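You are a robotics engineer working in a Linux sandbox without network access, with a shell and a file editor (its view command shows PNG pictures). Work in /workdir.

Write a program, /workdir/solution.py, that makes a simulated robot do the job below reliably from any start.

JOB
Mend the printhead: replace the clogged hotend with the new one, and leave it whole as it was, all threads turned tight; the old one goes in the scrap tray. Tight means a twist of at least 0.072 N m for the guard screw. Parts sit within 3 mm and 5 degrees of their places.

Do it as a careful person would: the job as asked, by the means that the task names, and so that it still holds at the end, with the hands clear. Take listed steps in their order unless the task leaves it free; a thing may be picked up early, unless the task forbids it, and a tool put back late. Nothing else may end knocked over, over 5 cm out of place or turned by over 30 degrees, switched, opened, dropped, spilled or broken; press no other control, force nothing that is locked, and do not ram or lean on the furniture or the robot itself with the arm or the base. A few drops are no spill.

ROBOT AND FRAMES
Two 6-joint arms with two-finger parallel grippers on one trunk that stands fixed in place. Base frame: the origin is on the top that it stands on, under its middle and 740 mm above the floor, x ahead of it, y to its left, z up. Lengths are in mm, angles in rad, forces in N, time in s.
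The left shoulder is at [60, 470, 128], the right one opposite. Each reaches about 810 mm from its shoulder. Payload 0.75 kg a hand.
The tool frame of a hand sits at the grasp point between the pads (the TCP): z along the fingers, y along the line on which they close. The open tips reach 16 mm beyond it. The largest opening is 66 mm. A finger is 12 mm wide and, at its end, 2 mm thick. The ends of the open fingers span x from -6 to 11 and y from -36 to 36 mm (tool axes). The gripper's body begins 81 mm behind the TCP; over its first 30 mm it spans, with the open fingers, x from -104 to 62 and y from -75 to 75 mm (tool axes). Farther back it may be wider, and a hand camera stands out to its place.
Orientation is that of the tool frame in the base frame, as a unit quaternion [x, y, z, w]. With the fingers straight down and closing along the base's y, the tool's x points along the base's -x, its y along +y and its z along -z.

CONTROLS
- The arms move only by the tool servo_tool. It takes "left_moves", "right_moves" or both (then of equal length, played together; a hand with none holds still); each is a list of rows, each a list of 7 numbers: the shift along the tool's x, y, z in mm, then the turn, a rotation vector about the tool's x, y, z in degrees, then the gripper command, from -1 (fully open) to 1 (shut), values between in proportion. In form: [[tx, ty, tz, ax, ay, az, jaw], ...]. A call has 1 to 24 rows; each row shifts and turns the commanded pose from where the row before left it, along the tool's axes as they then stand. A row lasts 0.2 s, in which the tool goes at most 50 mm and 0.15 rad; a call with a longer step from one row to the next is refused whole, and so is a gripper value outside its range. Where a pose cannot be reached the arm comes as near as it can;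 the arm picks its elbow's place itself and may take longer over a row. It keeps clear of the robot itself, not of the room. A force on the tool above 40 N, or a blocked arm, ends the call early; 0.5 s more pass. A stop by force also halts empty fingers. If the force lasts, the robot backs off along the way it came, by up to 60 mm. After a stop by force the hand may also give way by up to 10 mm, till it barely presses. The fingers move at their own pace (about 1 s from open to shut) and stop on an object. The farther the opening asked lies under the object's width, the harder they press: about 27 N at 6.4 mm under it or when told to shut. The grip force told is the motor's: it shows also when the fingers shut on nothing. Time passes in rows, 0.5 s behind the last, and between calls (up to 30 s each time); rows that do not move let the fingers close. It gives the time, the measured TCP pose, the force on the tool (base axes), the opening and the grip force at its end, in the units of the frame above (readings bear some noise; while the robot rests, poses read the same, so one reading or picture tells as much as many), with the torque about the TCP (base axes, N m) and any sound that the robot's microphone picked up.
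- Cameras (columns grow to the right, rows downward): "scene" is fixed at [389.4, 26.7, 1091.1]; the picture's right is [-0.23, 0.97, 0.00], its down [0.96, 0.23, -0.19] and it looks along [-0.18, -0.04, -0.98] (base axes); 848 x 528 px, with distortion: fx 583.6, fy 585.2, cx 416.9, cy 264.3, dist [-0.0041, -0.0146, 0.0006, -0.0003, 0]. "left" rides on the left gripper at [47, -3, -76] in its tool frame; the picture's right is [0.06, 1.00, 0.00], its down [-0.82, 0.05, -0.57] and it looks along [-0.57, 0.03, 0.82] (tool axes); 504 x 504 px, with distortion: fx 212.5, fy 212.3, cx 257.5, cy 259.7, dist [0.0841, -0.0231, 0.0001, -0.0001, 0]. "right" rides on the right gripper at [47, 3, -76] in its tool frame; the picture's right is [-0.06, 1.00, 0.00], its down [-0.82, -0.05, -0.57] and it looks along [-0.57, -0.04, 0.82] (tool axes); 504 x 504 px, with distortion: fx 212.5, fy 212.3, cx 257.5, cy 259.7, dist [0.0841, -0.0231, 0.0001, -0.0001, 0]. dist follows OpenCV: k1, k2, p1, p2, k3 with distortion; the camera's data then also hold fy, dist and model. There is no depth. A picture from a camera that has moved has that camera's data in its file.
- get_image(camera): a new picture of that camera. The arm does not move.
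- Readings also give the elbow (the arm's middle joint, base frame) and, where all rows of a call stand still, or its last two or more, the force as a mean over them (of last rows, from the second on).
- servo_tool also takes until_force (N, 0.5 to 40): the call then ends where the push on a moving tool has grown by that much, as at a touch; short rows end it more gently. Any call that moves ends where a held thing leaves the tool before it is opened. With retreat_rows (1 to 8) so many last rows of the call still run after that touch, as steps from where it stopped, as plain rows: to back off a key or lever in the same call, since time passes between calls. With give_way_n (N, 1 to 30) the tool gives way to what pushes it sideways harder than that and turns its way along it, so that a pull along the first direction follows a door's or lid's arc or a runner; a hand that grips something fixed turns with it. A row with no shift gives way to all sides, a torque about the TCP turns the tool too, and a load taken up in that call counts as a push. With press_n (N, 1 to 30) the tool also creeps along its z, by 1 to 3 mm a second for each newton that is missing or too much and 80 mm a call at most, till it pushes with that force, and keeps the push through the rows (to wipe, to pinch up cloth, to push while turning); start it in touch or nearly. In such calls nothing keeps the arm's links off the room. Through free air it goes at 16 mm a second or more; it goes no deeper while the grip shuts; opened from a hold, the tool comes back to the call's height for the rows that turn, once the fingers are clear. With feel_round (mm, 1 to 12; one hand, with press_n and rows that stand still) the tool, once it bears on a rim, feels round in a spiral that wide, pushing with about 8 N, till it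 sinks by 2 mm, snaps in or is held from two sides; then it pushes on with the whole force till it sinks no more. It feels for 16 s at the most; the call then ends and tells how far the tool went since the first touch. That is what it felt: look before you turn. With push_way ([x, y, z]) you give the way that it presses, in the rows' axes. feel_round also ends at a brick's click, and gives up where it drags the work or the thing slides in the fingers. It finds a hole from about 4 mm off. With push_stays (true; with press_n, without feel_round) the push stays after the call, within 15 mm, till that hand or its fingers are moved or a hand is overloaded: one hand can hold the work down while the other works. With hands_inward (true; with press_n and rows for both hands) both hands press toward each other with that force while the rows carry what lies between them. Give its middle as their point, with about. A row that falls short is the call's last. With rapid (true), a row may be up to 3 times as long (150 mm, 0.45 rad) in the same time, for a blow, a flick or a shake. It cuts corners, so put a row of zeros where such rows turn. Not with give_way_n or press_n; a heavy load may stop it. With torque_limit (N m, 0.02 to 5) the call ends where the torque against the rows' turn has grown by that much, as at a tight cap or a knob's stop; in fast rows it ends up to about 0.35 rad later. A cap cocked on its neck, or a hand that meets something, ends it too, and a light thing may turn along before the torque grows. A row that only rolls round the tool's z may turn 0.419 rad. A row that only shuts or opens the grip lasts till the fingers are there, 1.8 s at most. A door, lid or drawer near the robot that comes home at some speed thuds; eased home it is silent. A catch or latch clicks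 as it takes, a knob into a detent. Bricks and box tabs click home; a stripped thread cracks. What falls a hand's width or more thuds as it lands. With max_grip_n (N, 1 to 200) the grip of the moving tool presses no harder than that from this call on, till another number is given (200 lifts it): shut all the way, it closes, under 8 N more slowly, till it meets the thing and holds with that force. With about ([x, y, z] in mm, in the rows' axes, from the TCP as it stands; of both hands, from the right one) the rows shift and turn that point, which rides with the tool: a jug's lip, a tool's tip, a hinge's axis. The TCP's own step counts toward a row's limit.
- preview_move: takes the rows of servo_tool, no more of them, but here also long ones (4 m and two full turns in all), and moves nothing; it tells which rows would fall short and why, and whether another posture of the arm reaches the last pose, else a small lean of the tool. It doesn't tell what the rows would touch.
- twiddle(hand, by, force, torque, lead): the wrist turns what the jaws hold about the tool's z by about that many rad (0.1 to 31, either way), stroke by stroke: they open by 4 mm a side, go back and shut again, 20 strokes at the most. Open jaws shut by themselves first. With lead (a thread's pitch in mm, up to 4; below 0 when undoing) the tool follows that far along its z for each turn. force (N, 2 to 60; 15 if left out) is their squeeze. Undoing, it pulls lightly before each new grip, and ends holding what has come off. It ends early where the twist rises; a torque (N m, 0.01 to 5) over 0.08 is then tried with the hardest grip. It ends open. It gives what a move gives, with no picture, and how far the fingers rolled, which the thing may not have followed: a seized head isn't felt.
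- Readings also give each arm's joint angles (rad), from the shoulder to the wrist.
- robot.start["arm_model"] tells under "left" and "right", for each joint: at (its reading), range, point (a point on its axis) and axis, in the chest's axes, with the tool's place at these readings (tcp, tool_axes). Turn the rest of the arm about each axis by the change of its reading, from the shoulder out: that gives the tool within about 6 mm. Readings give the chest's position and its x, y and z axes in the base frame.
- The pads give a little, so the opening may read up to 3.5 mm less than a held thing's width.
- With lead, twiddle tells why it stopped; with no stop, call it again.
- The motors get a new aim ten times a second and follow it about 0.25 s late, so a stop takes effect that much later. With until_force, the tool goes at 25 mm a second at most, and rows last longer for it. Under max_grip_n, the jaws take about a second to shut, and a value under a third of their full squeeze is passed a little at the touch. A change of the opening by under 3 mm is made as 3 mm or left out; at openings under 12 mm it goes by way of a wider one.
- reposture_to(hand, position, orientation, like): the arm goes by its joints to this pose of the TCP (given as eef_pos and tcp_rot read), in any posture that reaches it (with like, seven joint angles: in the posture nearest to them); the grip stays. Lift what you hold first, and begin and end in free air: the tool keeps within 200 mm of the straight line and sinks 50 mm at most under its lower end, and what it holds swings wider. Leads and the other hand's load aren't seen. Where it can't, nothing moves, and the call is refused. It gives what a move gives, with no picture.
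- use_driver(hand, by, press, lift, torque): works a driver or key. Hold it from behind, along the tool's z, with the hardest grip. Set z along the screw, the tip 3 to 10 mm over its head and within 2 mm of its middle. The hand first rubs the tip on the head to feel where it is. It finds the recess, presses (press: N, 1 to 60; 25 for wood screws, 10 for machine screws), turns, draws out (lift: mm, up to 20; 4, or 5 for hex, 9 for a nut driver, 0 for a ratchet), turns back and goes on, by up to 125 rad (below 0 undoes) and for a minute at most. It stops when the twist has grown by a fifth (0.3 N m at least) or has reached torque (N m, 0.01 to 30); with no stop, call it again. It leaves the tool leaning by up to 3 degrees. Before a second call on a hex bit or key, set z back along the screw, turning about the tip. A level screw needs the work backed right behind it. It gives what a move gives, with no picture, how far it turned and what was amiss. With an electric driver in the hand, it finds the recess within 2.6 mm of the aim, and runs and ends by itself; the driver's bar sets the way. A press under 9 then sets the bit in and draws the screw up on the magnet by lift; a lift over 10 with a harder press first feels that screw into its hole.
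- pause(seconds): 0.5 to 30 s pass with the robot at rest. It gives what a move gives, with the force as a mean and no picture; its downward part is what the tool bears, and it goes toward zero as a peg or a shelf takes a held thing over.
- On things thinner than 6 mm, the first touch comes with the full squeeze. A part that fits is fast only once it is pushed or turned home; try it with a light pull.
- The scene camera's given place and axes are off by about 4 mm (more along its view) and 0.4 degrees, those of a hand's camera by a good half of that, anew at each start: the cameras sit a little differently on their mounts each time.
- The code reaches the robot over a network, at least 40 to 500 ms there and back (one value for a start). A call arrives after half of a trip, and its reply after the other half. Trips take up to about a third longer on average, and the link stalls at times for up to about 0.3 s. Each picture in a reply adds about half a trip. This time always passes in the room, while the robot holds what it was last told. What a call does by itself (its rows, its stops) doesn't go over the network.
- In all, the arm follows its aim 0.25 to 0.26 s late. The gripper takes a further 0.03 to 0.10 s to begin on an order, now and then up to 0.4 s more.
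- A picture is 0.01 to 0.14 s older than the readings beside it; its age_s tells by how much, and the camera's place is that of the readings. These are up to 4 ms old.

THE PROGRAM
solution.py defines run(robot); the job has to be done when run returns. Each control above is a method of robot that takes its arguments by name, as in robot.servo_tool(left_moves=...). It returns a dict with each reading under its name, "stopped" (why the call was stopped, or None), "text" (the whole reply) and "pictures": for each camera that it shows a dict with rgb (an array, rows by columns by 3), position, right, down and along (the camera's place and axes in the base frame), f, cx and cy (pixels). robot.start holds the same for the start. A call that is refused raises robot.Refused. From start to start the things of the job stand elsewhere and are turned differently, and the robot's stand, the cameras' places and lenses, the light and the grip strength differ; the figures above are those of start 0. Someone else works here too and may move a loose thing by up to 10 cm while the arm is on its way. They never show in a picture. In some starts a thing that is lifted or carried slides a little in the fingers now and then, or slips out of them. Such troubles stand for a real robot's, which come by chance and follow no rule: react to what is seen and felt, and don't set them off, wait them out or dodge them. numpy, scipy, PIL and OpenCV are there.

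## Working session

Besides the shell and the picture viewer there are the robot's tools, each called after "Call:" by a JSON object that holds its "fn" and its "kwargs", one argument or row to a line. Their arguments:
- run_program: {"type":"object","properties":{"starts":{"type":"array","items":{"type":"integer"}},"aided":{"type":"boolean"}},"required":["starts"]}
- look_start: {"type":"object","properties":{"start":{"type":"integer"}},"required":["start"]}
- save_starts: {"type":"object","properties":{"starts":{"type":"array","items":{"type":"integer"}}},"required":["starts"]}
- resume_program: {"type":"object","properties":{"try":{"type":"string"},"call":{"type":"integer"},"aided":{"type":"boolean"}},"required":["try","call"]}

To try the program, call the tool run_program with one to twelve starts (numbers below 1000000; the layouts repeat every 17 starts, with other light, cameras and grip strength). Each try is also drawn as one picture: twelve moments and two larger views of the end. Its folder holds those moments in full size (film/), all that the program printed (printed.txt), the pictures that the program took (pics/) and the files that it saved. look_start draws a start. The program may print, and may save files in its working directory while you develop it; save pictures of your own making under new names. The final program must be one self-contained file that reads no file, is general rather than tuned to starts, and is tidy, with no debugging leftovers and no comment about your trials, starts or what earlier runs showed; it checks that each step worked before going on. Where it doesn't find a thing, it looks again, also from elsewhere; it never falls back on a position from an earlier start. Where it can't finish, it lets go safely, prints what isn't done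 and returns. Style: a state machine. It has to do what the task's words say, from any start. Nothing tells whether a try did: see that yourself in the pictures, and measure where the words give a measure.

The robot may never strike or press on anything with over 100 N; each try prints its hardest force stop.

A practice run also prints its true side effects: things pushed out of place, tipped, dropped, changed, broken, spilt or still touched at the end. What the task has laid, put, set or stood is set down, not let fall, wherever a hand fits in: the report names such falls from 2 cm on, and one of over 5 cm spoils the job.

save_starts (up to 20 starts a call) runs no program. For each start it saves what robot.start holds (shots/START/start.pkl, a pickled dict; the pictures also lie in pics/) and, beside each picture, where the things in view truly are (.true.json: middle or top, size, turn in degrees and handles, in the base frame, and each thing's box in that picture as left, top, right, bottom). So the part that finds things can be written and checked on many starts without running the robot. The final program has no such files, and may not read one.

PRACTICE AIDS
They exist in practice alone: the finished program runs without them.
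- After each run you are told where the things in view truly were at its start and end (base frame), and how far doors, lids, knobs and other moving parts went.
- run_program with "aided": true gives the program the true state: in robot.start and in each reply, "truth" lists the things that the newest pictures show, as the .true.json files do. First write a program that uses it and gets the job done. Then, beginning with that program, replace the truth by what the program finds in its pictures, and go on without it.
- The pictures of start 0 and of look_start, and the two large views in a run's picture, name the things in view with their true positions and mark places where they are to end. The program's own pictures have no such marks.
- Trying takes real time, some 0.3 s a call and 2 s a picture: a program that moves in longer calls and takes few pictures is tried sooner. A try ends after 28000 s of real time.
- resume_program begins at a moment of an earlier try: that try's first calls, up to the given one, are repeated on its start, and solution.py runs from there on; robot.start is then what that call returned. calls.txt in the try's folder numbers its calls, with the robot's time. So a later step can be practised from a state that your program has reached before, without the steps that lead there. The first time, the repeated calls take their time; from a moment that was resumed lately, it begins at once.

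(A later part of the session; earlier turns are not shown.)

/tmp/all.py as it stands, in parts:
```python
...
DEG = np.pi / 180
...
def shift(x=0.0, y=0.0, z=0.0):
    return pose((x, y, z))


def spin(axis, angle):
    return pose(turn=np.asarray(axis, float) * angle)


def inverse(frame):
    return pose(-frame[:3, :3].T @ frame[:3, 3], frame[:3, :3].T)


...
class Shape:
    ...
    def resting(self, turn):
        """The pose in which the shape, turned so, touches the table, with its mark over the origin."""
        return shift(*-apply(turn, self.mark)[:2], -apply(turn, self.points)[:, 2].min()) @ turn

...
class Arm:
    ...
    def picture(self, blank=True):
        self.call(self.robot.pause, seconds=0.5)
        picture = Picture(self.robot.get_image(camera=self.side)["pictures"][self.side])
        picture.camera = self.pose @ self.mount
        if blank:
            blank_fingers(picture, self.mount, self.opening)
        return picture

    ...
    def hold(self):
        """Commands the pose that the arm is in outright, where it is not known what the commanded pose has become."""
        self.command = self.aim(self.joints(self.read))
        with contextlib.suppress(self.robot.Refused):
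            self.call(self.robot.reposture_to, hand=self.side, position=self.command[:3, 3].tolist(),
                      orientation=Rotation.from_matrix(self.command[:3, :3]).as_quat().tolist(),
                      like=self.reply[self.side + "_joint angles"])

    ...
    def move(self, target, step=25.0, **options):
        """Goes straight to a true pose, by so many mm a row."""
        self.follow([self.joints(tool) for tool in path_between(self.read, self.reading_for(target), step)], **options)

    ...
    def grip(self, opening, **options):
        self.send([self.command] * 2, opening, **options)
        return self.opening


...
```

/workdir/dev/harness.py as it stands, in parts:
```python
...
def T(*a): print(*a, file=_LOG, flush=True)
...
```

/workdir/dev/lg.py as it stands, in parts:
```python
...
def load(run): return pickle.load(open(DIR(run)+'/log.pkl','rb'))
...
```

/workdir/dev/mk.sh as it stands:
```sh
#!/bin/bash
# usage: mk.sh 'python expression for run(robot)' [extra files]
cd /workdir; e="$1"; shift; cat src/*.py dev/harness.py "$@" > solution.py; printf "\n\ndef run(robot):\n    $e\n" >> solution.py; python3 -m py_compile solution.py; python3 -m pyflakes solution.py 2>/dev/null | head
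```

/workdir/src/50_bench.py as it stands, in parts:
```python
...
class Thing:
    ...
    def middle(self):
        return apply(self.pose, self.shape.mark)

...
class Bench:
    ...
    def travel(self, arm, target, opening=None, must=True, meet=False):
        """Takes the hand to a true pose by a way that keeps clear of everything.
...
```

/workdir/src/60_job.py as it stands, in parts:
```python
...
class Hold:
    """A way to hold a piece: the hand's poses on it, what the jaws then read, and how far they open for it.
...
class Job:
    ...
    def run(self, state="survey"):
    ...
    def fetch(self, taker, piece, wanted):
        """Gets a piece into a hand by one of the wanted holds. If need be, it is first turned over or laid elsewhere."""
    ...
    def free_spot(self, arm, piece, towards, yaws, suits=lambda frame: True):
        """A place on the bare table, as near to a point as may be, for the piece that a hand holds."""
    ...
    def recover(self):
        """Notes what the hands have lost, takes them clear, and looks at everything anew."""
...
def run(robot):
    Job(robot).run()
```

```bash
cd /workdir && cat src/50_bench.py
```

```text
# --------------------------------------------------------------------------- the bench: what is where

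MARGIN, OWN_MARGIN = 22.0, 13.0
ON_TABLE = (3, 3, 1.5, 0.01, 0.01, 0.05)
SPOTTED = (8, 8, 2, 0.01, 0.01, 0.12)
IN_HAND = (1.5, 1.5, 1.5, 0.03, 0.03, 0.03)


def apart(these, those):
    """The least gap between two sets of balls."""
    return (np.linalg.norm(these[:, None, :3] - those[:, :3], axis=2) - these[:, 3:] - those[:, 3]).min()


class Thing:
    """A thing, where it is (in the base frame, or on a hand or another thing) and how well that is known.

    lies are its poses at rest on the table but for place and yaw, the upright one first. guises are
    (shape, change of pose) pairs that differ too little to be told apart from afar.
    """

    def __init__(self, name, shape, rest=0.0):
        self.name, self.shape = name, shape
        self.lies, self.guises = [shift(*-shape.mark[:2], rest)], []
        self.on = self.place = None
        self.fallen = self.unproven = False
        self.grip_play = np.ones(6)
        self.loosen(ON_TABLE)

    @property
    def pose(self):
        return self.place if self.on is None else self.on.pose @ self.place

    @property
    def middle(self):
        return apply(self.pose, self.shape.mark)

    @property
    def vague(self):
        """Whether the thing has not been seen from close by where it now is."""
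        return self.place is None or self.doubt[0, 0] > 5 ** 2

    @property
    def toppled(self):
        return self.on is None and self.place is not None and self.place[2, 2] < 0.8

    def grounded(self, frame):
        """The pose at rest on the table that is nearest to frame."""
        lie = max(self.lies, key=lambda lie: lie[2, :3] @ frame[2, :3])
        return level(frame @ inverse(lie), 0) @ lie

    def put(self, frame, on=None, doubt=ON_TABLE):
        self.on, self.place = on, frame if on is None else inverse(on.pose) @ frame
        self.loosen(doubt)

    def loosen(self, doubt):
        """Sets how far the pose may be off, along and about the thing's axes; alike for all if it is toppled."""
        doubt = np.repeat(np.reshape(doubt, (2, 3)).max(1), 3) if self.toppled else doubt
        self.doubt = np.diag(np.square(doubt, dtype=float))

    def widen(self, doubt):
        known = self.doubt
        self.loosen(doubt)
        self.doubt += known

    def rides(self, *carriers):
        return self in carriers or self.on in carriers or (isinstance(self.on, Thing) and self.on.rides(*carriers))


class Room:
    """A map, made from pictures, of how far each spot lies from anything but bare table."""

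    CORNER, STEP = np.array([-200.0, -480.0]), 4.0

    def __init__(self, pictures):
        xs, ys = (np.arange(low, high, self.STEP) for low, high in zip(self.CORNER, (500, 480)))
        cells = grid(xs, ys, [0.0]).reshape(len(xs), len(ys), 3)
        central = (np.abs(cells[..., 0] - 120) < 170) & (np.abs(cells[..., 1]) < 350)
        bare = np.zeros(central.shape, bool)
        for picture in pictures:
            shown = picture.shows(cells) & (apply(inverse(picture.camera), cells)[..., 2] > 30)
            colour = sample(picture.log, picture.pixels(cells)) @ np.transpose([PALE, GREEN, BRIGHT])
            off = np.abs(colour - np.median(colour[shown & central], axis=0))
            bare |= shown & (off < (0.17, 0.07, 0.6)).all(2)
        self.map = cv2.distanceTransform(np.uint8(np.pad(bare[1:-1, 1:-1], 1)), cv2.DIST_L2, 5) * self.STEP

    def __call__(self, points):
        return sample(self.map, ((points[:, :2] - self.CORNER) / self.STEP)[:, ::-1])


class Route:
    """Plans an arm's way between two sets of joint angles. gap(q) tells how much room there is at each."""

    def __init__(self, arm, start, goal, gap):
        self.arm, self.start, self.goal, self.gap = arm, start, goal, gap
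        self.ends = [(arm.forward(q), gap(q)) for q in (start, goal)]

    def steps(self, a, b):
        way = norm(self.arm.forward(a)[:3, 3] - self.arm.forward(b)[:3, 3])
        count = int(max(way / 28, np.abs(b - a)[:5].max() / 0.09, abs(b - a)[5] / 0.12)) + 1
        return list(np.linspace(a, b, count + 1)[1:]) if np.abs(b - a).max() > 1e-4 else []

    def clear(self, q, margin):
        """Whether there is that margin at q; near the ends of the way, about as much as there will do."""
        place = self.arm.forward(q)[:3, 3]
        return self.gap(q) > min(margin, *(gap + margin / 90 * norm(place - tool[:3, 3]) for tool, gap in self.ends)) - 3

    def raised(self, tool, height, inward):
        """Joint angles for a tool pose lifted to a height, and drawn toward the shoulder as far as it needs."""
        pull = unit(np.r_[self.arm.shoulder[:2] - tool[:2, 3], 0])
        places = (shift(*(pull * way + Z * (height - tool[2, 3]))) @ tool for way in range(inward, inward + 200, 20))
        return self.arm.joints(next(filter(self.arm.reaches, places), tool))

    def over_the_top(self, margin):
        """The straight way, or the lowest one that goes up, across and down."""
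        top = max(tool[2, 3] for tool, _ in self.ends)
        for rise, inward in ((None, 0), (0, 0), (30, 0), (70, 0), (30, 90), (130, 0), (130, 90), (200, 0), (200, 120)):
            corners = [self.raised(tool, top + rise, inward) for tool, _ in self.ends if rise is not None]
            stops = [self.start, *corners, self.goal]
            path = [q for a, b in zip(stops, stops[1:]) for q in self.steps(a, b)] or [self.goal]
            if all(self.clear(q, margin) for q in path):
                return path

    def roundabout(self, margin):
        """A way found by growing clear ways from both ends till two meet. The hand tilts little more than at the ends."""
        arm, dice, trees = self.arm, np.random.default_rng(0), ([[self.start]], [[self.goal]])
        most_tilt = max(tilt_of(tool) for tool, _ in self.ends) + 0.3

        def fit(q):
            return arm.reaches(arm.forward(q)) and tilt_of(arm.forward(q)) < most_tilt and self.clear(q, margin)

        def nearest(tree, q):
            return min(tree, key=lambda way: norm((way[-1] - q) * (1, 1, 1, 0.4, 0.4, 0.2)))

        for turn in range(400):
            aim = self.start + (self.goal - self.start) * dice.random() + dice.normal(size=6) * (0.3, 0.4, 0.4, 0.1, 0.3, 0.2)
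            way = nearest(trees[turn % 2], aim)
            grown = list(itertools.takewhile(fit, self.steps(way[-1], aim)))
            if grown:
                way = way + grown + grown[-1:]
                trees[turn % 2].append(way)
                other = nearest(trees[1 - turn % 2], way[-1])
                link = self.steps(way[-1], other[-1])
                if all(map(fit, link)):
                    return (way + link + other[::-1])[::1 - 2 * (turn % 2)]

    def plan(self):
        """A list of joint angles that leads from the start to the goal, or None."""
        ways = (find(margin) for margin in (MARGIN, 9) for find in (self.over_the_top, self.roundabout))
        return next(filter(None, ways), None)


class Bench:
    """Keeps track of the things, looks for them, and leads the arms among them."""

    def __init__(self, robot, arms, nest, things):
        self.robot, self.arms, self.nest, self.all = robot, arms, nest, things
        self.scene_change = np.eye(4)

    @property
    def things(self):
        return [thing for thing in self.all if thing.place is not None]

    # ---- looking

    def scene_picture(self):
        picture = Picture(self.robot.get_image(camera="scene")["pictures"]["scene"])
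        picture.camera = self.scene_change @ picture.camera
        return picture

    def observe(self, arm, *subjects, picture=None, hand=(1.2, 0.006)):
        """Fits the subjects, what they carry and, if the printhead is near, the hand's pose to a picture of the hand.

        Gives for each thing the share of its outline that was where the fit has it.
        """
        picture = picture or arm.picture()
        tool, to_camera = arm.pose, inverse(picture.camera)
        near_nest = norm(picture.camera[:3, 3] - self.nest.middle) < 340 and picture.shows(self.nest.pose[None, :3, 3])[0]
        drawn = [thing for thing in self.things if thing.rides(*subjects, *[self.nest] * int(near_nest))
                 and (thing.shape is not SCREW or thing in subjects)]
        roots = {arm: np.diag(np.repeat(hand, 3))} if near_nest else {}
        roots.update({thing: np.linalg.cholesky(thing.doubt + np.diag([0.08] * 3 + [0.001] * 3) ** 2)
                      for thing in drawn if thing is not self.nest})
        slots = {item: slice(6 * k, 6 * k + 6) for k, item in enumerate(roots)}
        hands = {other: other.pose for other in self.arms}

        def change(item, x):
            return from_twist(roots[item] @ x[slots[item]]) if item in roots else np.eye(4)

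        def pose_at(item, x):
            if isinstance(item, Arm):
                return hands[item] @ change(item, x)
            own = item.place @ about(item.shape.mark, change(item, x))
            return own if item.on is None else pose_at(item.on, x) @ own

        def scene(x):
            view = inverse(pose_at(arm, x) @ arm.mount)
            return [(thing.shape, view @ pose_at(thing, x)) for thing in drawn]

        start = np.zeros(6 * len(roots))
        for item, root in roots.items():
            shape, frame = (PRINTHEAD, self.nest.pose) if item is arm else (item.shape, item.pose)
            width = np.linalg.norm(root * np.array([1, 1, 1, 50, 50, 50])[:, None], 2)
            if width > 2.0:
                view = inverse(pose_at(arm, start) @ arm.mount)

                def frame_at(x):
                    if item is arm:
                        return inverse(tool @ from_twist(root @ x) @ arm.mount) @ frame
                    return view @ frame @ about(shape.mark, from_twist(root @ x))

                start[slots[item]] = scatter(picture, shape, frame_at, width)
        blockers = [(thing.shape, to_camera @ thing.pose) for thing in self.things if thing not in drawn]
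        fit = Fit(picture, scene, np.ones(len(start)), (7, 5, 3, 2, 1.5), start, blockers)
        shares = {thing: fit.hits[k] / max(fit.shown[k], 8) for k, thing in enumerate(drawn)}
        if near_nest and shares[self.nest] > 0.45 and fit.hits[drawn.index(self.nest)] > 20:
            arm.sighted(pose_at(arm, fit.x), roots[arm] @ fit.covariance[:6, :6] @ roots[arm].T)
        for thing in drawn:
            if thing in roots and shares[thing] > 0.45:
                thing.place = thing.place @ about(thing.shape.mark, change(thing, fit.x))
                thing.doubt = roots[thing] @ fit.covariance[slots[thing], slots[thing]] @ roots[thing].T
        return shares

    def spot(self, thing, pictures, span=None, shape=None):
        """Searches pictures for a thing on the table, everywhere or within span of its last place.

        A thing that was seen from close by and is still there keeps its pose.
        """
        region = {} if span is None else {"middle": thing.middle[:2], "span": (span, span)}
        blockers = [(MAST, np.eye(4))] + [(other.shape, other.pose) for other in self.things if not other.rides(thing)]
        found = []
        for picture in pictures:
            for lie in thing.lies if thing.fallen else thing.lies[:1]:
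                found += search(picture, shape or thing.shape, lie, blockers=blockers, **region)
            if any(sure > 0.7 - 0.08 * (span is None) for sure, _ in found):
                break

        def merit(pair):
            sure, frame = pair
            if thing.place is None:
                return sure
            way = norm(apply(frame, thing.shape.mark) - thing.middle)
            return sure - 0.03 * norm(turn_of(inverse(thing.pose) @ frame)) - min(way, 150) / 3000

        found = [pair for pair in found if pair[0] > 0.48]
        if found:
            frame = thing.grounded(max(found, key=merit)[1])
            if thing.vague or norm(apply(frame, thing.shape.mark) - thing.middle) > 25:
                thing.put(frame, doubt=SPOTTED)
                thing.unproven = bool(thing.guises)
        return bool(found)

    def lookouts(self):
        """Pictures from the scene camera, then from the free hands at one lookout after the other."""
        yield self.scene_picture()
        for radius, turn in ((230, 0), (330, 0.45), (330, -0.4), (230, 0.9)):
            for arm in self.arms:
                if not self.load(arm) and self.travel(arm, self.perch(arm, radius, turn), must=False):
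                    yield arm.picture()

    def find(self, thing, must=True, **options):
        if not self.spot(thing, self.lookouts(), **options) and must:
            raise Trouble(f"the {thing.name} is not to be seen")

    def sight(self, arm, thing, least=0.5):
        """Brings a thing on the table up to date from where the hand is. Tells whether it was about where it should be."""
        picture, before, known = arm.picture(), thing.pose, not thing.vague

        def way():
            return norm(thing.middle - apply(before, thing.shape.mark))

        share = self.observe(arm, thing, picture=picture)[thing]
        if share < 0.7:
            seen = thing.place, thing.doubt
            thing.loosen(SPOTTED)
            found = self.spot(thing, [picture], 140)
            unmoved = found and known and way() < 12
            if not found or unmoved or self.observe(arm, thing, picture=picture)[thing] < max(share + 0.1, 0.55):
                thing.place, thing.doubt = seen
                if share < (0.3 if unmoved else least):
                    thing.loosen(SPOTTED)
                    raise Trouble(f"the {thing.name} is not where it was")
        if thing.unproven and norm(picture.camera[:3, 3] - thing.middle) < 165:
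            self.tell_apart(arm, thing, picture)
        return way() < 8 and norm(turn_of(inverse(before) @ thing.pose)) < 0.12

    def tell_apart(self, arm, thing, picture):
        """Gives a thing that of its guises which fits a picture best, together with what it carries."""
        start, fits = thing.place, []
        for thing.shape, change in thing.guises:
            thing.put(start @ change)
            shares = self.observe(arm, thing, picture=picture)
            merit = sum(share for other, share in shares.items() if other.rides(thing)) - 0.1 * thing.toppled
            fits.append((merit, thing.shape, thing.place, thing.doubt))
        _, thing.shape, thing.place, thing.doubt = max(fits, key=lambda fit: fit[0])
        thing.unproven = False

    def face(self, thing):
        """Brings the camera of the nearer of the free hands that get there before a thing, and gives that arm."""
        for arm in sorted(self.arms, key=lambda arm: norm(arm.shoulder - thing.middle)):
            views = ([arm.facing(thing.middle, turn, tilt, distance)]
                     for distance in (180, 230, 290) for tilt in (10, 30) for turn in (0, 40, -40))
            poses = None if self.load(arm) else self.choose(arm, views, 35, 15, ignore=[arm.other])
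            if poses and self.travel(arm, poses[0], FULL_OPENING, must=False):
                return arm
        raise Trouble(f"no clear view of the {thing.name}")

    def visit(self, thing, **options):
        """Has a close look at a thing on the table."""
        self.sight(self.face(thing), thing, **options)

    # ---- moving among the things

    def load(self, arm):
        return [thing for thing in self.things if thing.rides(arm)]

    def carried(self, arm):
        """Points all over what a hand holds, in the tool's frame."""
        into = inverse(arm.pose)
        return np.vstack([np.zeros((0, 3))] + [apply(into @ thing.pose, thing.shape.points) for thing in self.load(arm)])

    def bulk(self, arm, q, opening=None, carried=None):
        """What a hand holds, the hand and its forearm at joint angles q, as balls."""
        carried = self.carried(arm) if carried is None else carried
        return np.vstack([np.c_[apply(arm.forward(q), carried), np.full(len(carried), 1.0)], arm.balls(q, opening)])

    def clearance(self, arm, ignore=(), opening=None, table=True, laden=True):
        """A function that gives, for joint angles, the least gap between the arm with its load and all else."""
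        carried = self.carried(arm) if laden else np.zeros((0, 3))
        obstacles = [(MAST, np.eye(4))] + [(thing.shape, inverse(thing.pose)) for thing in self.things
                                           if not thing.rides(arm, *ignore)]
        other = arm.other
        other_q = other.joints(other.pose)
        others = np.vstack([other.trunk_balls(other_q)] + [other.balls(other_q)] * (other not in ignore))

        def gap(q):
            balls = self.bulk(arm, q, opening, carried)
            gaps = [(shape.distance(apply(into, balls[:, :3])) - balls[:, 3]).min() for shape, into in obstacles]
            low = balls if table else balls[balls[:, 3] > 20]
            own = apart(balls[:-7], arm.trunk_balls(q)) - OWN_MARGIN
            return min(*gaps, own, apart(balls, others), (low[:, 2] - low[:, 3]).min())

        return gap

    def choose(self, arm, options, good=MARGIN, least=4.0, **settings):
        """Of lists of poses, the first that the arm reaches with a good gap, or else the one with the best gap."""
        gap, best = self.clearance(arm, **settings), (least, None)
        for poses in options:
            if all(arm.reaches(tool) for tool in poses):
                room = min(gap(arm.joints(tool)) for tool in poses)
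                if room >= good:
                    return poses
                if room > best[0]:
                    best = room, poses
        return best[1]

    def perch(self, arm, radius=230, turn=0.0):
        """A pose high over the arm's own side of the table, from which its camera overlooks the middle."""
        heading = arm.heading((200, 0)) - turn * np.sign(arm.heading((200, 0)))
        return leaning((*(arm.shoulder[:2] + radius * np.array([np.cos(heading), np.sin(heading)])), 330), heading, 0)

    def travel(self, arm, target, opening=None, must=True, meet=False):
        """Takes the hand to a true pose by a way that keeps clear of everything.

        Unless the two are to meet, the other hand first goes to its perch if it is in the way.
        """
        other = arm.other
        start, goal = arm.joints(arm.pose), arm.joints(target)

        def between(q):
            return apart(self.bulk(arm, q), self.bulk(other, other.joints(other.pose)))

        perched = norm((other.pose - self.perch(other))[:3, 3]) < 30
        if not meet and not perched and min(map(between, np.linspace(start, goal, 6)[1:])) < MARGIN / 2:
            self.travel(other, self.perch(other), meet=True)
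        gap = self.clearance(arm, opening=max(arm.opening, opening or 0))
        free = (meet or between(goal) > 0) and (must or gap(goal) >= 10)
        path = free and arm.reaches(target) and Route(arm, start, goal, gap).plan()
        if not path:
            if must:
                raise Trouble(f"the {arm.side} hand has no clear way")
            return False
        offsets = np.linspace(arm.joints(arm.read) - start, arm.joints(arm.reading_for(target)) - goal, len(path) + 1)[1:]
        arm.follow(np.array(path) + offsets, opening)
        return True
```

```bash
cd /workdir && cat dev/harness.py && cat dev/t2.sh && cat src/40_arm.py
```

```text
# ---- development harness
import pickle as _pk, glob as _glob, time as _time, traceback as _tb
np.set_printoptions(suppress=True, linewidth=220, precision=2)
_K = np.array([1, 1, 1, 1 / DEG, 1 / DEG, 1 / DEG])
from builtins import print
_LOG = open('trace.txt', 'w')
def T(*a): print(*a, file=_LOG, flush=True)
class Tap:
    def __init__(s, r): s._r = r; s.start = r.start; s.Refused = r.Refused; s.log = []; s.n = 0; s.truth = {}; s.clock = 0
    def __getattr__(s, k):
        f = getattr(s._r, k)
        def g(**kw):
            r = f(**kw); s.n += 1; s.clock = r.get('clock', s.clock)
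            if 'truth' in r: s.truth = r['truth']
            if r.get('heard') or r.get('stopped'): T(f'[{s.n}] !!', r.get('heard'), r.get('stopped'))
            s.log.append((s.n, k, kw, {a: b for a, b in r.items() if a not in ('pictures', 'text')})); return r
        return g
_TRUE = {'fan guard': ('fan guard', (-26, 0, 53.5)), 'fan duct': ('fan duct', (-26, 0, 29)), 'neck clamp': ('neck clamp', (-7, 0, 34.5)), 'new hotend': ('new hotend', (-32, 0, 23)),
         'clogged hotend': ('clogged hotend', (-32, 0, 23)), 'carriage': ('printhead carriage', (0, 0, 30)), 'electric driver': ('electric cross screwdriver shaft', (0, 0, 0)),
         'tool block': ('tool block', (0, 42.5, 35)), 'scrap tray': ('scrap tray', (0, 0, 13)), 'small fan': ('small fan', (-29, 0, 49))}
def tru(job, th):
    n, p = _TRUE.get(th.name, (None, None))
    for t in job.robot.truth or []:
        if t['name'] == n and ('pivot' if 'shaft' in n else 'centre') in t:
            c = np.array(t['pivot' if 'shaft' in n else 'centre'], float)
            return f' est{apply(th.pose, p).round(1)} true{c} y{(yaw_of(th.pose)/DEG-90+180)%360-180:.1f}/{t.get("yaw")} t{tilt_of(th.pose)/DEG:.1f}/{t.get("tilt", t.get("axis"))}'
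    return ''
def scr(job): return [(t['centre'], t['yaw'], t['tilt']) for t in job.robot.truth or [] if t['name'] == 'guard screw']
def rel(job):
    c = [t['centre'] for t in job.robot.truth or [] if t['name'] == 'printhead carriage']; c = np.array(c[0]) * (1, 1, 0) if c else 0
    return ' | '.join('%d %d %d y%d t%d' % (*(t['centre'] - c), t['yaw'], t['tilt']) for t in job.robot.truth or [] if t['name'] in ('small fan', 'fan guard', 'guard screw'))
def dump(job):
    ref = lambda o: None if o is None else ('arm', o.side) if isinstance(o, Arm) else ('thing', o.name)
    return dict(n=job.robot.n, near=job.near.side, arms=[{k: v for k, v in a.__dict__.items() if k not in ('robot', 'reply', 'other')} for a in job.arms],
                things={t.name: dict(on=ref(t.on), place=t.place, doubt=t.doubt, state=getattr(t, 'state', None), fallen=t.fallen, unproven=t.unproven, shape=[k for k, v in globals().items() if v is t.shape][0], hold=t.holds.index(t.hold) if hasattr(t, 'holds') else None) for t in job.bench.all},
                job={k: v for k, v in job.__dict__.items() if k in ('bar', 'bar_as_found', 'driver_yaw', 'screw_bias')}, room=job.room and job.room.map, scene=job.bench.scene_change)
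def undump(job, d, reply):
    job.robot.n = d['n']; arms = {a.side: a for a in job.arms}; th = {t.name: t for t in job.bench.all}
    for a, v in zip(job.arms, d['arms']):
        a.__dict__.update(v); a.trim = np.zeros(3); a.way = np.zeros(6); a.robot = job.robot
        if reply:
            a.note(reply); assert norm(a.read[:3, 3] - v['read'][:3, 3]) < 5, 'replay differs from the checkpoint'
    job.near = arms[d['near']]; job.far = [a for a in job.arms if a is not job.near][0]
    for n, v in d['things'].items():
        t = th[n]; t.place, t.doubt = v['place'], v['doubt']; t.on = v['on'] and (arms if v['on'][0] == 'arm' else th)[v['on'][1]]
        if v['state']: t.state = v['state']
        if 'fallen' in v: t.fallen, t.unproven, t.shape = v['fallen'], v['unproven'], globals()[v['shape']]
        if v.get('hold') is not None: t.hold = t.holds[v['hold']]
    job.__dict__.update(d['job']); job.driver_yaw = job.driver_yaw if 'driver_home' not in d['job'] or d['job']['driver_home'] is None else yaw_of(d['job']['driver_home']); job.room = Room.__new__(Room); job.room.map = d['room']; job.bench.scene_change = d['scene']
def ck(job, name):
    T(f'=== {name} call {job.robot.n} t={job.robot.clock:.0f}'); _pk.dump(dump(job), open(f'ck_{job.robot.n}.pkl', 'wb'))
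def instrument(job, stop=None):
    global print
    if getattr(print, '__name__', '') != 'both':
        plain = print
        def both(*a, file=None, **k):
            plain(*a, file=file, **k)
            if file is None: plain(f'[{job.robot.n}] ##', *a, file=_LOG, flush=True)
        print = both
    b = job.bench; obs = b.observe
    def observe(arm, *subjects, picture=None, **kw):
        picture = picture or arm.picture(); before = arm.pose; d0 = dump(job); n0 = len(arm.sightings); s0 = arm.slack
        sh = obs(arm, *subjects, picture=picture, **kw); n = job.robot.n
        _pk.dump(dict(rgb=picture.rgb.astype('uint8'), clear=picture.clear > 0, focal=picture.focal, centre=picture.centre, dist=picture.dist, cam=arm.pose @ arm.mount, cam0=picture.camera,
                      tool=arm.pose, read=arm.read, truth=job.robot.truth, side=arm.side, before=d0, subjects=[s.name for s in subjects], kw=kw,
                      placed={t.name: t.pose for t in b.things}, shapes={t.name: [k for k, v in globals().items() if v is t.shape][0] for t in b.things}, drawn=[t.name for t in sh]), open(f'o_{n}.pkl', 'wb'))
        T(f'[{n}] obs {arm.side[0]}', (twist_of(inverse(before) @ arm.pose) * _K).round(1) if arm.slack is not s0 else '-', ' '.join(f'{t.name.split()[-1][:5]}:{v:.2f}' for t, v in sh.items()), *[tru(job, s) for s in subjects], *[('H', apply(inverse(job.carriage.pose), s.pose[:3, 3] if s is job.driver else s.middle).round(1)) for s in subjects if norm(s.middle - job.nest.middle) < 250], *([scr(job)] if any(isinstance(s, Screw) for s in subjects) else []))
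        return sh
    b.observe = observe; sp = b.spot
    def spot(thing, *a, **kw):
        r = sp(thing, *a, **kw); T(f'[{job.robot.n}] spot', thing.name, r and (thing.pose[:2, 3].round(), round(yaw_of(thing.pose) / DEG), thing.pose[2, :3].round(1)), tru(job, thing) if r else ''); return r
    b.spot = spot
    for name in [k for k in vars(Job) if not k.startswith('_') and callable(vars(Job)[k]) and k not in ('run', 'over', 'raised', 'above_seat', 'come_down', 'attempt', 'on_guides', 'in_tray', 'grasp_for', 'way_to_take', 'held', 'note_grip', 'check_hold', 'read_bar', 'face_driver')]:
        def wrapd(f=getattr(job, name), name=name):
            def g(*a, **kw):
                if f.__func__.__code__.co_argcount == 1 and name not in ('map_room', 'look_round', 'draw_bit', 'inspect_guard', 'screw_misses', 'note_screws', 'screws_in_posts', 'land_guard', 'guard_gap', 'seat_carriage', 'place_in_tray', 'lose_fan'): ck(job, name)
                elif name not in ('carriage_lifted', 'screw_misses', 'guard_gap', 'screws_in_posts'): T(f'[{job.robot.n}] t={job.robot.clock:.0f} >', name, *[getattr(x, 'name', getattr(x, 'side', '')) for x in a], *([a[1].holds.index(a[2])] if name == 'take' else []))
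                if name == stop: raise SystemExit
                r = f(*a, **kw)
                if name in ('set_bit', 'run_driver', 'draw_bit', 'draw_off', 'lower', 'screws_in_posts'): T('   ->', name, r, *([scr(job)] if a and a[0] is job.guard or name == 'draw_bit' else []), *(['bit %.1f' % job.bit_height] if 'bit' in name or 'driver' in name else []))
                if name == 'carriage_lifted' and r: T(f'[{job.robot.n}]   -> lifted', (twist_of(job.carriage.place) * _K).round(1), tru(job, job.carriage))
                if name in ('screw_misses', 'guard_gap'): T('   ->', name, np.round(r, 1).tolist(), 'h %.1f' % job.raised(job.guard), rel(job))
                if name == 'inspect_guard': T('   ->', [(round(s.height, 1), s.state) for s in job.screws], scr(job))
                return r
            return g
        setattr(job, name, wrapd())
def begin(robot, resume=None, stop=None):
    robot = Tap(robot)
    if resume:
        run_, call = resume; folder = sorted(_glob.glob(f'/workdir/runs/{run_}*'))[0]; d = _pk.load(open(f'{folder}/ck_{call}.pkl', 'rb'))
        reply = robot.start if 'left_eef_pos' in robot.start else robot._r.pause(seconds=0.5)
        robot.start = _pk.load(open(f'{folder}/start.pkl' if _glob.glob(f'{folder}/start.pkl') else f'/workdir/shots/{folder.split("start")[-1]}/start.pkl', 'rb')); _pk.dump(robot.start, open('start.pkl', 'wb')); job = Job(robot); undump(job, d, reply)
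        if reply is not robot._r.start: robot.n += 1
        for a in job.arms:
            if hasattr(a, 'given_mount'): a.lag[:, 0] = JOINT_SAG; a.lag_doubt = np.tile(np.diag([0.004, 0.001]) ** 2, (6, 1, 1)); del a.given_mount; a.hold()
    else: job = Job(robot); _pk.dump(robot.start, open('start.pkl', 'wb'))
    instrument(job, stop); return job
def harness(robot, body, resume=None, stop=None):
    job = begin(robot, resume, stop)
    try: body(job)
    except SystemExit: print('stopped')
    except BaseException: _tb.print_exc(limit=-3); T(_tb.format_exc())
    finally: ck(job, 'end'); _pk.dump(job.robot.log, open('log.pkl', 'wb')); print('t', job.robot.clock, 'calls', job.robot.n)
#!/bin/bash
# compact trace: t2.sh run [from-pattern]
f=$(ls -d /workdir/runs/$1*|head -1)/trace.txt
awk -v a=${2:-0} -v b=${3:-99999} '{if(match($0,/^\[[0-9]+\]/)){n=substr($0,2,RLENGTH-2)+0} if(n>=a&&n<=b)print}' $f | sed -E "s/\('H'.*//; s/array\(//g; s/\[[-0-9. ]+\] print:[0-9.]+ carri:[0-9.]+//; s/ +/ /g" | grep -v "spot tool\|spot scrap\|back_off\|map_room\|> remove" | cut -c1-${4:-170}


# --------------------------------------------------------------------------- the arms

UPPER_ARM, ELBOW_OFFSET, FOREARM, HAND = np.hypot(60, 300), np.arctan2(60, 300), 300.0, 199.8
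FULL_OPENING = 66.0
HAND_BALLS = [(0, 0, -96, 35), (45, 0, -90, 28), (-45, 0, -100, 28), (-76, 0, -108, 30), (0, 0, -135, 38), (0, 0, -170, 35)]
JOINT_SAG = np.array([0, -0.012, -0.011, 0, -0.002, 0])
JOINT_PLAY = np.array([0.004, 0.0105, 0.008, 0.003, 0.0025, 0.006])
JOINT_STIFFNESS = np.array([240.0, 240.0, 240.0, 75.0, 75.0, 15.0]) * 1000


def jaw_for(opening):
    return float(np.clip(1 - 2 * opening / FULL_OPENING, -1, 1))


def path_between(start, end, step, turn_step=0.11):
    """Evenly spaced poses along the straight way from start to end, end included."""
    turn = turn_of(inverse(start) @ end)
    count = int(max(1, np.ceil(norm(end[:3, 3] - start[:3, 3]) / step), np.ceil(norm(turn) / turn_step)))
    return [pose(start[:3, 3] + (end[:3, 3] - start[:3, 3]) * share, (start @ pose(turn=turn * share))[:3, :3])
            for share in np.arange(1, count + 1) / count]


class Arm:
    """One arm: its kinematics, what its readings are off by, and moves to true poses."""

    def __init__(self, robot, side):
        self.robot, self.side = robot, side
        model = robot.start["arm_model"][side]
        self.shoulder = np.array(model["point"][1]) + robot.start["chest position"]
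        self.sense = np.sign(model["axis"][0][2])
        self.limits = np.delete(model["range"], 2, 0)
        self.note(robot.start)
        self.command = self.read.copy()
        self.jaw = jaw_for(self.opening)
        self.mount = inverse(self.read) @ Picture(robot.start["pictures"][side]).camera
        self.other = None
        self.errors = np.zeros(12)
        self.stand_doubt = np.array([4, 4, 2, 0.003, 0.003, 0.003])
        self.sightings = []
        self.slack = np.zeros(6)
        self.slack_pose = self.read
        self.weight = 0.0
        self.lag = np.c_[JOINT_SAG, JOINT_PLAY]
        self.way, self.trim = np.zeros(6), np.zeros(3)
        self.lag_doubt = np.tile(np.diag([0.004, 0.002]) ** 2, (6, 1, 1))

    # ---- kinematics

    def links(self, q):
        """The elbow's and the wrist's place and the tool's pose at joint angles q."""
        base = spin(Z, self.sense * q[0])[:3, :3]
        elbow = self.shoulder + base @ [np.sin(q[1] + ELBOW_OFFSET), 0, np.cos(q[1] + ELBOW_OFFSET)] * UPPER_ARM
        forearm = base @ spin(Y, q[1] + q[2])[:3, :3]
        wrist = elbow + forearm[:, 2] * FOREARM
        turn = forearm @ (spin(Z, self.sense * q[3]) @ spin(Y, q[4]) @ spin(Z, self.sense * q[5]))[:3, :3]
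        return elbow, wrist, pose(wrist + turn[:, 2] * HAND, turn)

    def forward(self, q):
        return self.links(q)[2]

    def slopes(self, q, point=(0, 0, 0)):
        """How a point of the tool moves with each joint."""
        return np.column_stack([apply(self.forward(q + nudge) - self.forward(q), point) for nudge in np.eye(6) * 1e-4]) * 1e4

    def joints(self, tool):
        """Joint angles for a tool pose, elbow up; stretched out toward it if it is too far."""
        wrist = tool[:3, 3] - tool[:3, 2] * HAND - self.shoulder
        heading = np.arctan2(wrist[1], wrist[0])
        bend = np.arccos(np.clip((wrist @ wrist - UPPER_ARM ** 2 - FOREARM ** 2) / (2 * UPPER_ARM * FOREARM), -1, 1))
        lean = np.arctan2(norm(wrist[:2]), wrist[2]) - np.arctan2(FOREARM * np.sin(bend), UPPER_ARM + FOREARM * np.cos(bend))
        rest = (spin(Z, heading) @ spin(Y, lean + bend))[:3, :3].T @ tool[:3, :3]
        return np.array([self.sense * heading, lean - ELBOW_OFFSET, bend + ELBOW_OFFSET,
                         self.sense * np.arctan2(rest[1, 2], rest[0, 2]), np.arccos(np.clip(rest[2, 2], -1, 1)),
                         self.sense * np.arctan2(rest[2, 1], -rest[2, 0])])

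    def heading(self, point):
        return np.arctan2(point[1] - self.shoulder[1], point[0] - self.shoulder[0])

    def reaches(self, tool):
        """Whether the arm gets to a true pose with room to spare in all joints, and without a straight wrist."""
        q = self.joints(tool)
        read = q - self.errors[:6]
        return bool((read > self.limits[:, 0] + 0.04).all() and (read < self.limits[:, 1] - 0.04).all()
                    and q[2] > ELBOW_OFFSET + 0.42 and q[4] > 0.25 and abs(q[3]) < 1.7)

    def balls(self, q, opening=None):
        """The fingers (ten balls), the hand and the forearm at joint angles q, as rows of x, y, z and radius."""
        half = (self.opening if opening is None else opening) / 2
        pairs = np.array([(2.5, half + 2, 10, 6), (2, half + 6, -8, 12), (0, half + 12, -35, 17), (0, half + 14, -62, 22),
                          (0, 50, -96, 28)])
        hand = np.vstack([pairs, pairs * (1, -1, 1, 1), HAND_BALLS])
        elbow, wrist, tool = self.links(q)
        return np.vstack([np.c_[apply(tool, hand[:, :3]), hand[:, 3]], np.c_[np.linspace(wrist, elbow, 7), np.full(7, 36)]])

    def trunk_balls(self, q):
        """The arm's foot and its upper arm, likewise."""
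        foot = np.c_[self.shoulder - [(0, 0, 75), (0, 0, 10)], [80, 100]]
        return np.vstack([foot, np.c_[np.linspace(self.shoulder, self.links(q)[0], 7), np.full(7, 36)]])

    # ---- from readings to true poses and back

    def note(self, reply):
        """Takes in the readings of a reply. The joints tell the hand's turn more steadily than its quaternion does."""
        self.reply = reply
        self.read = pose(reply[self.side + "_eef_pos"], self.forward(np.delete(reply[self.side + "_joint angles"], 2))[:3, :3])
        self.opening = reply[self.side + "_opening"]
        self.heard = reply.get("heard") or ""

    def call(self, control, **arguments):
        reply = control(**arguments)
        self.note(reply)
        self.other.note(reply)

    def modelled(self, read, errors):
        return from_twist(errors[6:]) @ self.forward(self.joints(read) + errors[:6])

    def true(self, read=None):
        """The true pose at a reading: joint and base errors, and near the last sighting what these left over."""
        read = self.read if read is None else read
        apart = twist_of(inverse(self.slack_pose) @ read)
        nearness = np.exp(-(norm(apart[:3]) / 120) ** 2 - (norm(apart[3:]) / 0.8) ** 2)
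        return self.modelled(read, self.errors) @ from_twist(self.slack * nearness)

    @property
    def pose(self):
        return self.true()

    def reading_for(self, target):
        read = target
        for _ in range(5):
            read = read @ inverse(self.true(read)) @ target
        return read

    def sighted(self, tool, covariance):
        """Takes in that the tool was seen to be truly at this pose."""
        whiten = np.linalg.inv(np.linalg.cholesky(covariance + np.diag([0.6] * 3 + [0.003] * 3) ** 2))
        others = [s for s in self.sightings if norm(twist_of(inverse(s[0]) @ self.read) * (1, 1, 1, 100, 100, 100)) > 20]
        self.sightings = others[-24:] + [(self.read, tool, whiten)]
        sigma = np.r_[0.008, 0.012, 0.015, 0.05, 0.05, 0.05, self.stand_doubt]

        def misses(errors):
            return np.concatenate([w @ twist_of(inverse(self.modelled(r, errors)) @ t) for r, t, w in self.sightings]
                                  + [errors / sigma])

        for _ in range(2 if len(self.sightings) < 3 else 1):
            miss = misses(self.errors)
            slopes = np.column_stack([misses(self.errors + nudge) - miss for nudge in np.diag(sigma * 1e-3)]) * 1e3
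            self.errors = self.errors - np.linalg.lstsq(slopes, miss, rcond=None)[0] * sigma
        self.slack = twist_of(inverse(self.modelled(self.read, self.errors)) @ tool)
        self.slack_pose = self.read

    def anchor(self):
        """Moves the frame of the sightings onto the arm's own stand, and gives that change."""
        change = inverse(level(from_twist(self.errors[6:]), 0))
        self.sightings = [(read, change @ tool, whiten) for read, tool, whiten in self.sightings]
        self.errors[6:] = twist_of(change @ from_twist(self.errors[6:]))
        return change

    # ---- the hand's camera

    def picture(self, blank=True):
        self.call(self.robot.pause, seconds=0.5)
        picture = Picture(self.robot.get_image(camera=self.side)["pictures"][self.side])
        picture.camera = self.pose @ self.mount
        if blank:
            blank_fingers(picture, self.mount, self.opening)
        return picture

    def facing(self, point, turn, tilt, distance, aside=14):
        """The pose from which the camera sees a point aside of the fingers' way. The angles are in degrees."""
        tool = leaning((0, 0, 0), self.heading(point) + turn * DEG, tilt * DEG)
        return shift(*(point - apply(tool, self.mount[:3, 3] + distance * spin(Y, -aside * DEG)[:3, 2]))) @ tool

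    def calibrate_camera(self):
        """Finds where the camera truly sits on the hand from the outline of the fingers."""
        picture, fingers, given = self.picture(blank=False), finger_shape(self.opening), self.mount

        def mount(x):
            return shift(*x[:3]) @ given @ pose(turn=x[3:])

        steps = np.arange(-8, 8.1, 1)
        places = grid(steps, steps, steps)
        scores = contrast(picture, fingers, [inverse(given) @ shift(*-place) for place in places], 0.9)
        fit = Fit(picture, lambda x: [(fingers, inverse(mount(x)))], [3, 3, 3, 0.003, 0.003, 0.003], (3, 2, 1.5),
                  np.r_[places[scores.argmax()], 0, 0, 0])
        if fit.share[0] > 0.8:
            self.mount = mount(fit.x)
        return fit.share[0] > 0.8

    # ---- moving
    # A joint trails its command by a sag and, with the way that it last turned, by its play: both are learnt.

    def send(self, commands, opening=None, **options):
        """Plays commanded poses, a row each or more where they lie far apart."""
        if opening is not None:
            self.jaw = jaw_for(opening)
        commands = [part for start, end in zip([self.command] + commands, commands) for part in path_between(start, end, 48, 0.14)]
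        for first in range(0, len(commands), 24):
            rows, command = [], self.command
            for following in commands[first:first + 24]:
                step, command = twist_of(inverse(command) @ following), following
                rows.append([*map(float, step[:3]), *map(float, step[3:] / DEG), self.jaw])
            self.call(self.robot.servo_tool, **{self.side + "_moves": rows}, **options)
            self.command = command
            short = [f"the {key}" for key in self.reply if "out of reach" in key]
            why = self.reply["stopped"] or "".join(short)
            if why:
                self.hold()
                raise Trouble(why)

    def hold(self):
        """Commands the pose that the arm is in outright, where it is not known what the commanded pose has become."""
        self.command = self.aim(self.joints(self.read))
        with contextlib.suppress(self.robot.Refused):
            self.call(self.robot.reposture_to, hand=self.side, position=self.command[:3, 3].tolist(),
                      orientation=Rotation.from_matrix(self.command[:3, :3]).as_quat().tolist(),
                      like=self.reply[self.side + "_joint angles"])

    def bend(self, q, weight=None):
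        """How far the joints yield to a weight in the hand."""
        return self.slopes(q)[2] * (self.weight if weight is None else weight) / JOINT_STIFFNESS

    def aim(self, q, way=0):
        """The command that brings the joints to q, turning the given ways."""
        return self.forward(q + self.lag[:, 0] + way * self.lag[:, 1] + self.bend(q))

    def follow(self, path, opening=None, touch=False, **options):
        """Leads the joints through a list of angles. With touch, things may be in the way, and nothing is learnt."""
        at = self.joints(self.read)
        leg, commands = np.zeros(6), []
        for q in path:
            step = np.where(np.abs(q - at) > 0.0012, q - at, 0)
            leg, at = np.where(leg * step < 0, step, leg + step), at + step
            commands.append(self.aim(at, np.sign(leg)))
        self.send(commands, opening, **options)
        self.way = np.sign(leg)
        if not touch:
            self.learn_lag(self.way * (np.abs(leg) > 0.004))

    def move(self, target, step=25.0, **options):
        """Goes straight to a true pose, by so many mm a row."""
        self.follow([self.joints(tool) for tool in path_between(self.read, self.reading_for(target), step)], **options)

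    def learn_lag(self, way):
        gap = wrap(self.joints(self.command) - self.joints(self.read)) - self.bend(self.joints(self.read))
        for joint, (lag, doubt) in enumerate(zip(self.lag, self.lag_doubt)):
            shares = np.array([1, way[joint]])
            miss = gap[joint] - lag @ shares
            if not way[joint]:
                miss = np.sign(miss) * max(0, abs(miss) - lag[1] - 0.002)
            if miss:
                doubt += np.diag([0.0006 ** 2 + (abs(miss) > 0.009) * miss ** 2, 0.0002 ** 2])
                gain = doubt @ shares / (shares @ doubt @ shares + 0.0016 ** 2)
                lag += gain * miss
                doubt -= np.outer(gain, shares @ doubt)
        self.lag[:, 1] = np.clip(self.lag[:, 1], 0.5 * JOINT_PLAY, 1.8 * JOINT_PLAY)
        self.trim = np.zeros(3)

    def approach(self, target, run):
        """Comes to a true pose from the end of run, with a run-up in every joint, so that their friction acts the same each time."""
        wanted = self.reading_for(target)
        goal, above = self.joints(wanted), self.joints(shift(*run) @ wanted)
        along = unit(run) @ self.slopes(goal)
        way = np.sign(np.select([np.abs(above - goal) > 0.002, np.abs(along) > 20], [above - goal, along], (1, 1, 1, -1, 1, 1)))
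        back = goal + way * np.maximum(np.abs(above - goal), 0.012)
        self.follow([back, back, (goal + above) / 2, goal], touch=True)

    def settle(self, target, within=0.5, tries=6, point=(0, 0, 0), run=10 * Z):
        """Comes down on a true pose again and again, trimming the aim, till a point of the tool ends where it should."""
        for attempt in range(tries):
            self.approach(shift(*self.trim) @ target, run)
            miss = apply(target, point) - apply(self.pose, point)
            if norm(miss * (1, 1, 0.5)) < within:
                break
            self.trim = np.clip(self.trim + miss * max(0.45, 0.8 - 0.2 * attempt), -4, 4)

    def nudge(self, *offsets):
        """Shifts the command by each offset in turn, which leaves every joint's friction as it is."""
        self.send([shift(*offset) @ self.command for offset in offsets])

    def dip(self, depth, rows=1):
        """Lowers the hand by its shoulder alone, with the other joints slack, so that none of them slips and shifts it aside."""
        turn = -depth / self.slopes(self.joints(self.read))[2, 1] * np.eye(6)[1]
        start = self.joints(self.command) + (np.sign(turn) - self.way) * self.lag[:, 1]
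        self.send([self.forward(q) for q in np.linspace(start, start + turn, rows + 1)[1:]])
        self.way = np.sign(turn)

    def dip_drift(self, depth):
        """How the fingertips move in a dip."""
        slope = self.slopes(self.joints(self.read), (0, 0, TIP))[:, 1]
        return -depth * slope / slope[2]

    def feel(self, width, force):
        """Feels round on a rim for the way in, and pushes home."""
        self.call(self.robot.servo_tool, **{self.side + "_moves": [[0] * 6 + [self.jaw]] * 2}, press_n=force, feel_round=width)
        self.hold()

    def press(self, forces):
        """Pushes straight down with one force after the other, and keeps the hand upright and over its place."""
        home = self.read.copy()
        lead = wrap(self.joints(self.command) - self.joints(home))
        give = self.bend(self.joints(home), -1)
        for force in forces:
            goal = self.joints(shift(0, 0, self.read[2, 3] - home[2, 3]) @ home)
            lead += 0.7 * (goal - self.joints(self.read))
            self.send([self.forward(goal + lead + give * force)])
            yield force

    def ease(self):
        """Takes the push out of the command, so that the hand stays where it is when it lets go."""
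        q = self.joints(self.read)
        lead = wrap(self.joints(self.command) - self.joints(self.aim(q)))
        self.send([self.aim(q, np.clip(lead / self.lag[:, 1], -0.8, 0.8))])

    def grip(self, opening, **options):
        self.send([self.command] * 2, opening, **options)
        return self.opening
```

```bash
cd /workdir && cat > dev/x_drop.py <<'EOF'


def drop(j, part, axis, angle, height, state, towards=None):
    arm = j.near
    j.fetch(arm, part, part.holds[:1])
    arm.move(shift(0, 0, 40) @ arm.pose, 10)
    lie = part.shape.resting(spin(axis, angle * DEG))
    part.hold = Hold(part.hold.grasps, part.hold.width, 66, part.hold.start, shift(0, 0, height) @ lie)
    frame = j.free_spot(arm, part, towards or (j.nest.middle[0], 0), np.arange(8) * np.pi / 4)
    part.hold = part.holds[0]
    j.bench.travel(arm, shift(0, 0, 40) @ frame @ inverse(part.place))
    arm.move(frame @ inverse(part.place), 10)
    with contextlib.suppress(Trouble):
        arm.grip(66)
    with contextlib.suppress(Trouble):
        arm.move(shift(0, 0, 60) @ arm.pose, 10)
    arm.grip(0)
    arm.picture(); T('dropped', [(t['name'], t['centre'], t['yaw'], t['tilt']) for t in j.robot.truth if t['name'] in ('fan duct', 'small fan')])
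    j.recover()
    j.run(state)
EOF
python3 - <<'EOF'
import sys; sys.path.insert(0,'/workdir/dev')
import pickle,glob,numpy as np
np.set_printoptions(suppress=True,precision=1,linewidth=200)
for r,c in (('080_start31',434),('080_start32',446),('080_start33',423)):
    d=pickle.load(open(f'/workdir/runs/{r}/ck_{c}.pkl','rb'))
    print(r,d['near'],{k:v['place'][:2,3].round() for k,v in d['things'].items() if v['on'] is None and v['place'] is not None})
EOF
dev/mk.sh "harness(robot, lambda j: drop(j, j.duct, X, 62, 40, 'duct_on', (260, 20)), resume=('080_start31',434), stop='guard_on')" dev/x_drop.py
```

```text
080_start31 left {'printhead': array([184.,  69.]), 'clogged hotend': array([  61., -302.]), 'fan duct': array([227., 193.]), 'fan guard': array([146., 209.]), 'electric driver': array([ 217., -321.]), 'tool block': array([ 216., -321.]), 'scrap tray': array([  66., -277.]), 'leaflet': array([354.,  35.])}
080_start32 left {'printhead': array([186.,  70.]), 'clogged hotend': array([  76., -232.]), 'fan duct': array([224., 195.]), 'fan guard': array([145., 210.]), 'electric driver': array([ 289., -197.]), 'tool block': array([ 289., -198.]), 'scrap tray': array([  75., -272.]), 'leaflet': array([383., -29.])}
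080_start33 left {'printhead': array([134., 119.]), 'clogged hotend': array([  12., -187.]), 'fan duct': array([195., 238.]), 'fan guard': array([117., 256.]), 'electric driver': array([ 196., -252.]), 'tool block': array([ 195., -252.]), 'scrap tray': array([  14., -227.]), 'leaflet': array([291., -10.])}
```

```bash
cd /workdir && dev/mk.sh "harness(robot, lambda j: drop(j, j.duct, X, 62, 40, 'duct_on', (300, 170)), resume=('080_start31',434), stop='guard_on')" dev/x_drop.py
```

```text
(no output)
```

Call:
{"fn": "resume_program", "kwargs": {
  "try": "080_start31",
  "call": 434,
  "aided": true
}}

```text
start 31: the program ran to its end; ended at 2670 s after 1019 calls; force stops 0; side effects: none; picture: runs/084_start31/film.png
truly, at the start (base frame, mm): new hotend middle [202.0, -132.0, 11.0], turned 109.0 degrees; neck clamp middle [181.0, 70.0, 35.0], turned -90.0 degrees; fan duct middle [162.0, 70.0, 29.0], turned -90.0 degrees; small fan middle [159.0, 70.0, 49.0], turned -90.0 degrees; fan guard middle [162.0, 70.0, 53.0], turned -90.0 degrees; guard screw middle [181.0, 100.0, 54.0], turned -90.0 degrees; guard screw middle [181.0, 40.0, 54.0], turned -90.0 degrees; clogged hotend middle [156.0, 70.0, 23.0], turned -90.0 degrees; scrap tray top [68.0, -275.0, 4.0], turned -90.0 degrees; cross screwdriver middle [247.0, -241.0, 101.0], turned -109.0 degrees; leaflet middle [455.0, 44.0, 133.0], turned -84.0 degrees; electric cross screwdriver middle [221.0, -320.0, 159.0], turned -109.0 degrees; printhead carriage middle [188.0, 70.0, 30.0], turned -90.0 degrees; tool block middle [233.0, -280.0, 35.0], turned -109.0 degrees; scrap tray middle [68.0, -275.0, 13.0], turned -90.0 degrees; screw block middle [48.0, 240.0, 7.0], turned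 -90.0 degrees
truly, at the end (base frame, mm): new hotend middle [157.0, 69.0, 23.0], turned -90.0 degrees; neck clamp middle [182.0, 70.0, 35.0], turned -91.0 degrees; fan duct middle [162.0, 69.0, 29.0], turned -90.0 degrees; small fan middle [203.0, 195.0, 5.0], turned 11.0 degrees; fan guard middle [124.0, 209.0, 3.0], turned -90.0 degrees; guard screw middle [142.0, 240.0, 7.0], turned -108.0 degrees; guard screw middle [142.0, 180.0, 7.0], turned 72.0 degrees; clogged hotend middle [66.0, -272.0, 15.0], turned 177.0 degrees; scrap tray top [68.0, -275.0, 4.0], turned -90.0 degrees; electric cross screwdriver middle [221.0, -318.0, 159.0], turned -108.0 degrees; cross screwdriver middle [247.0, -241.0, 101.0], turned -109.0 degrees; way bar (green end pushed in: it drives in; red: o middle [225.0, -320.0, 109.0], slid to -5.0 (shut -5.0, open 5.0); tool block middle [234.0, -280.0, 35.0], turned -109.0 degrees; scrap tray middle [68.0, -275.0, 13.0], turned -90.0 degrees; screw block middle [48.0, 240.0, 7.0], turned -90.0 degrees; printhead carriage middle [188.0, 70.0, 30.0], turned -90.0 degrees
truly, parts that move: way bar (green end pushed in: it drives in; red: o slides from -5 (shut) to 5 (open) mm: -5 at the start, -5 to -5 on the way, -5 at the end; electric cross screwdriver shaft turns from 0 (shut) to 360 (open) degrees: 10620.9 at the start, 10620.9 to 10620.9 on the way, 10620.9 at the end
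Trouble: the fingers did not shut on the fan duct as they should
Trouble: the left hand cannot get at the small fan
Trouble: the small fan does not find its seat
Trouble: the small fan does not find its seat
Trouble: the small fan does not find its seat
Trouble: the small fan does not find its seat
Trouble: the small fan does not find its seat
Trouble: the left hand out of reach, approached as far as the arm can
Trouble: the left hand has no clear way
Not done: fan_on, guard_on, tighten, finish
t 2669.6 calls 1453
```

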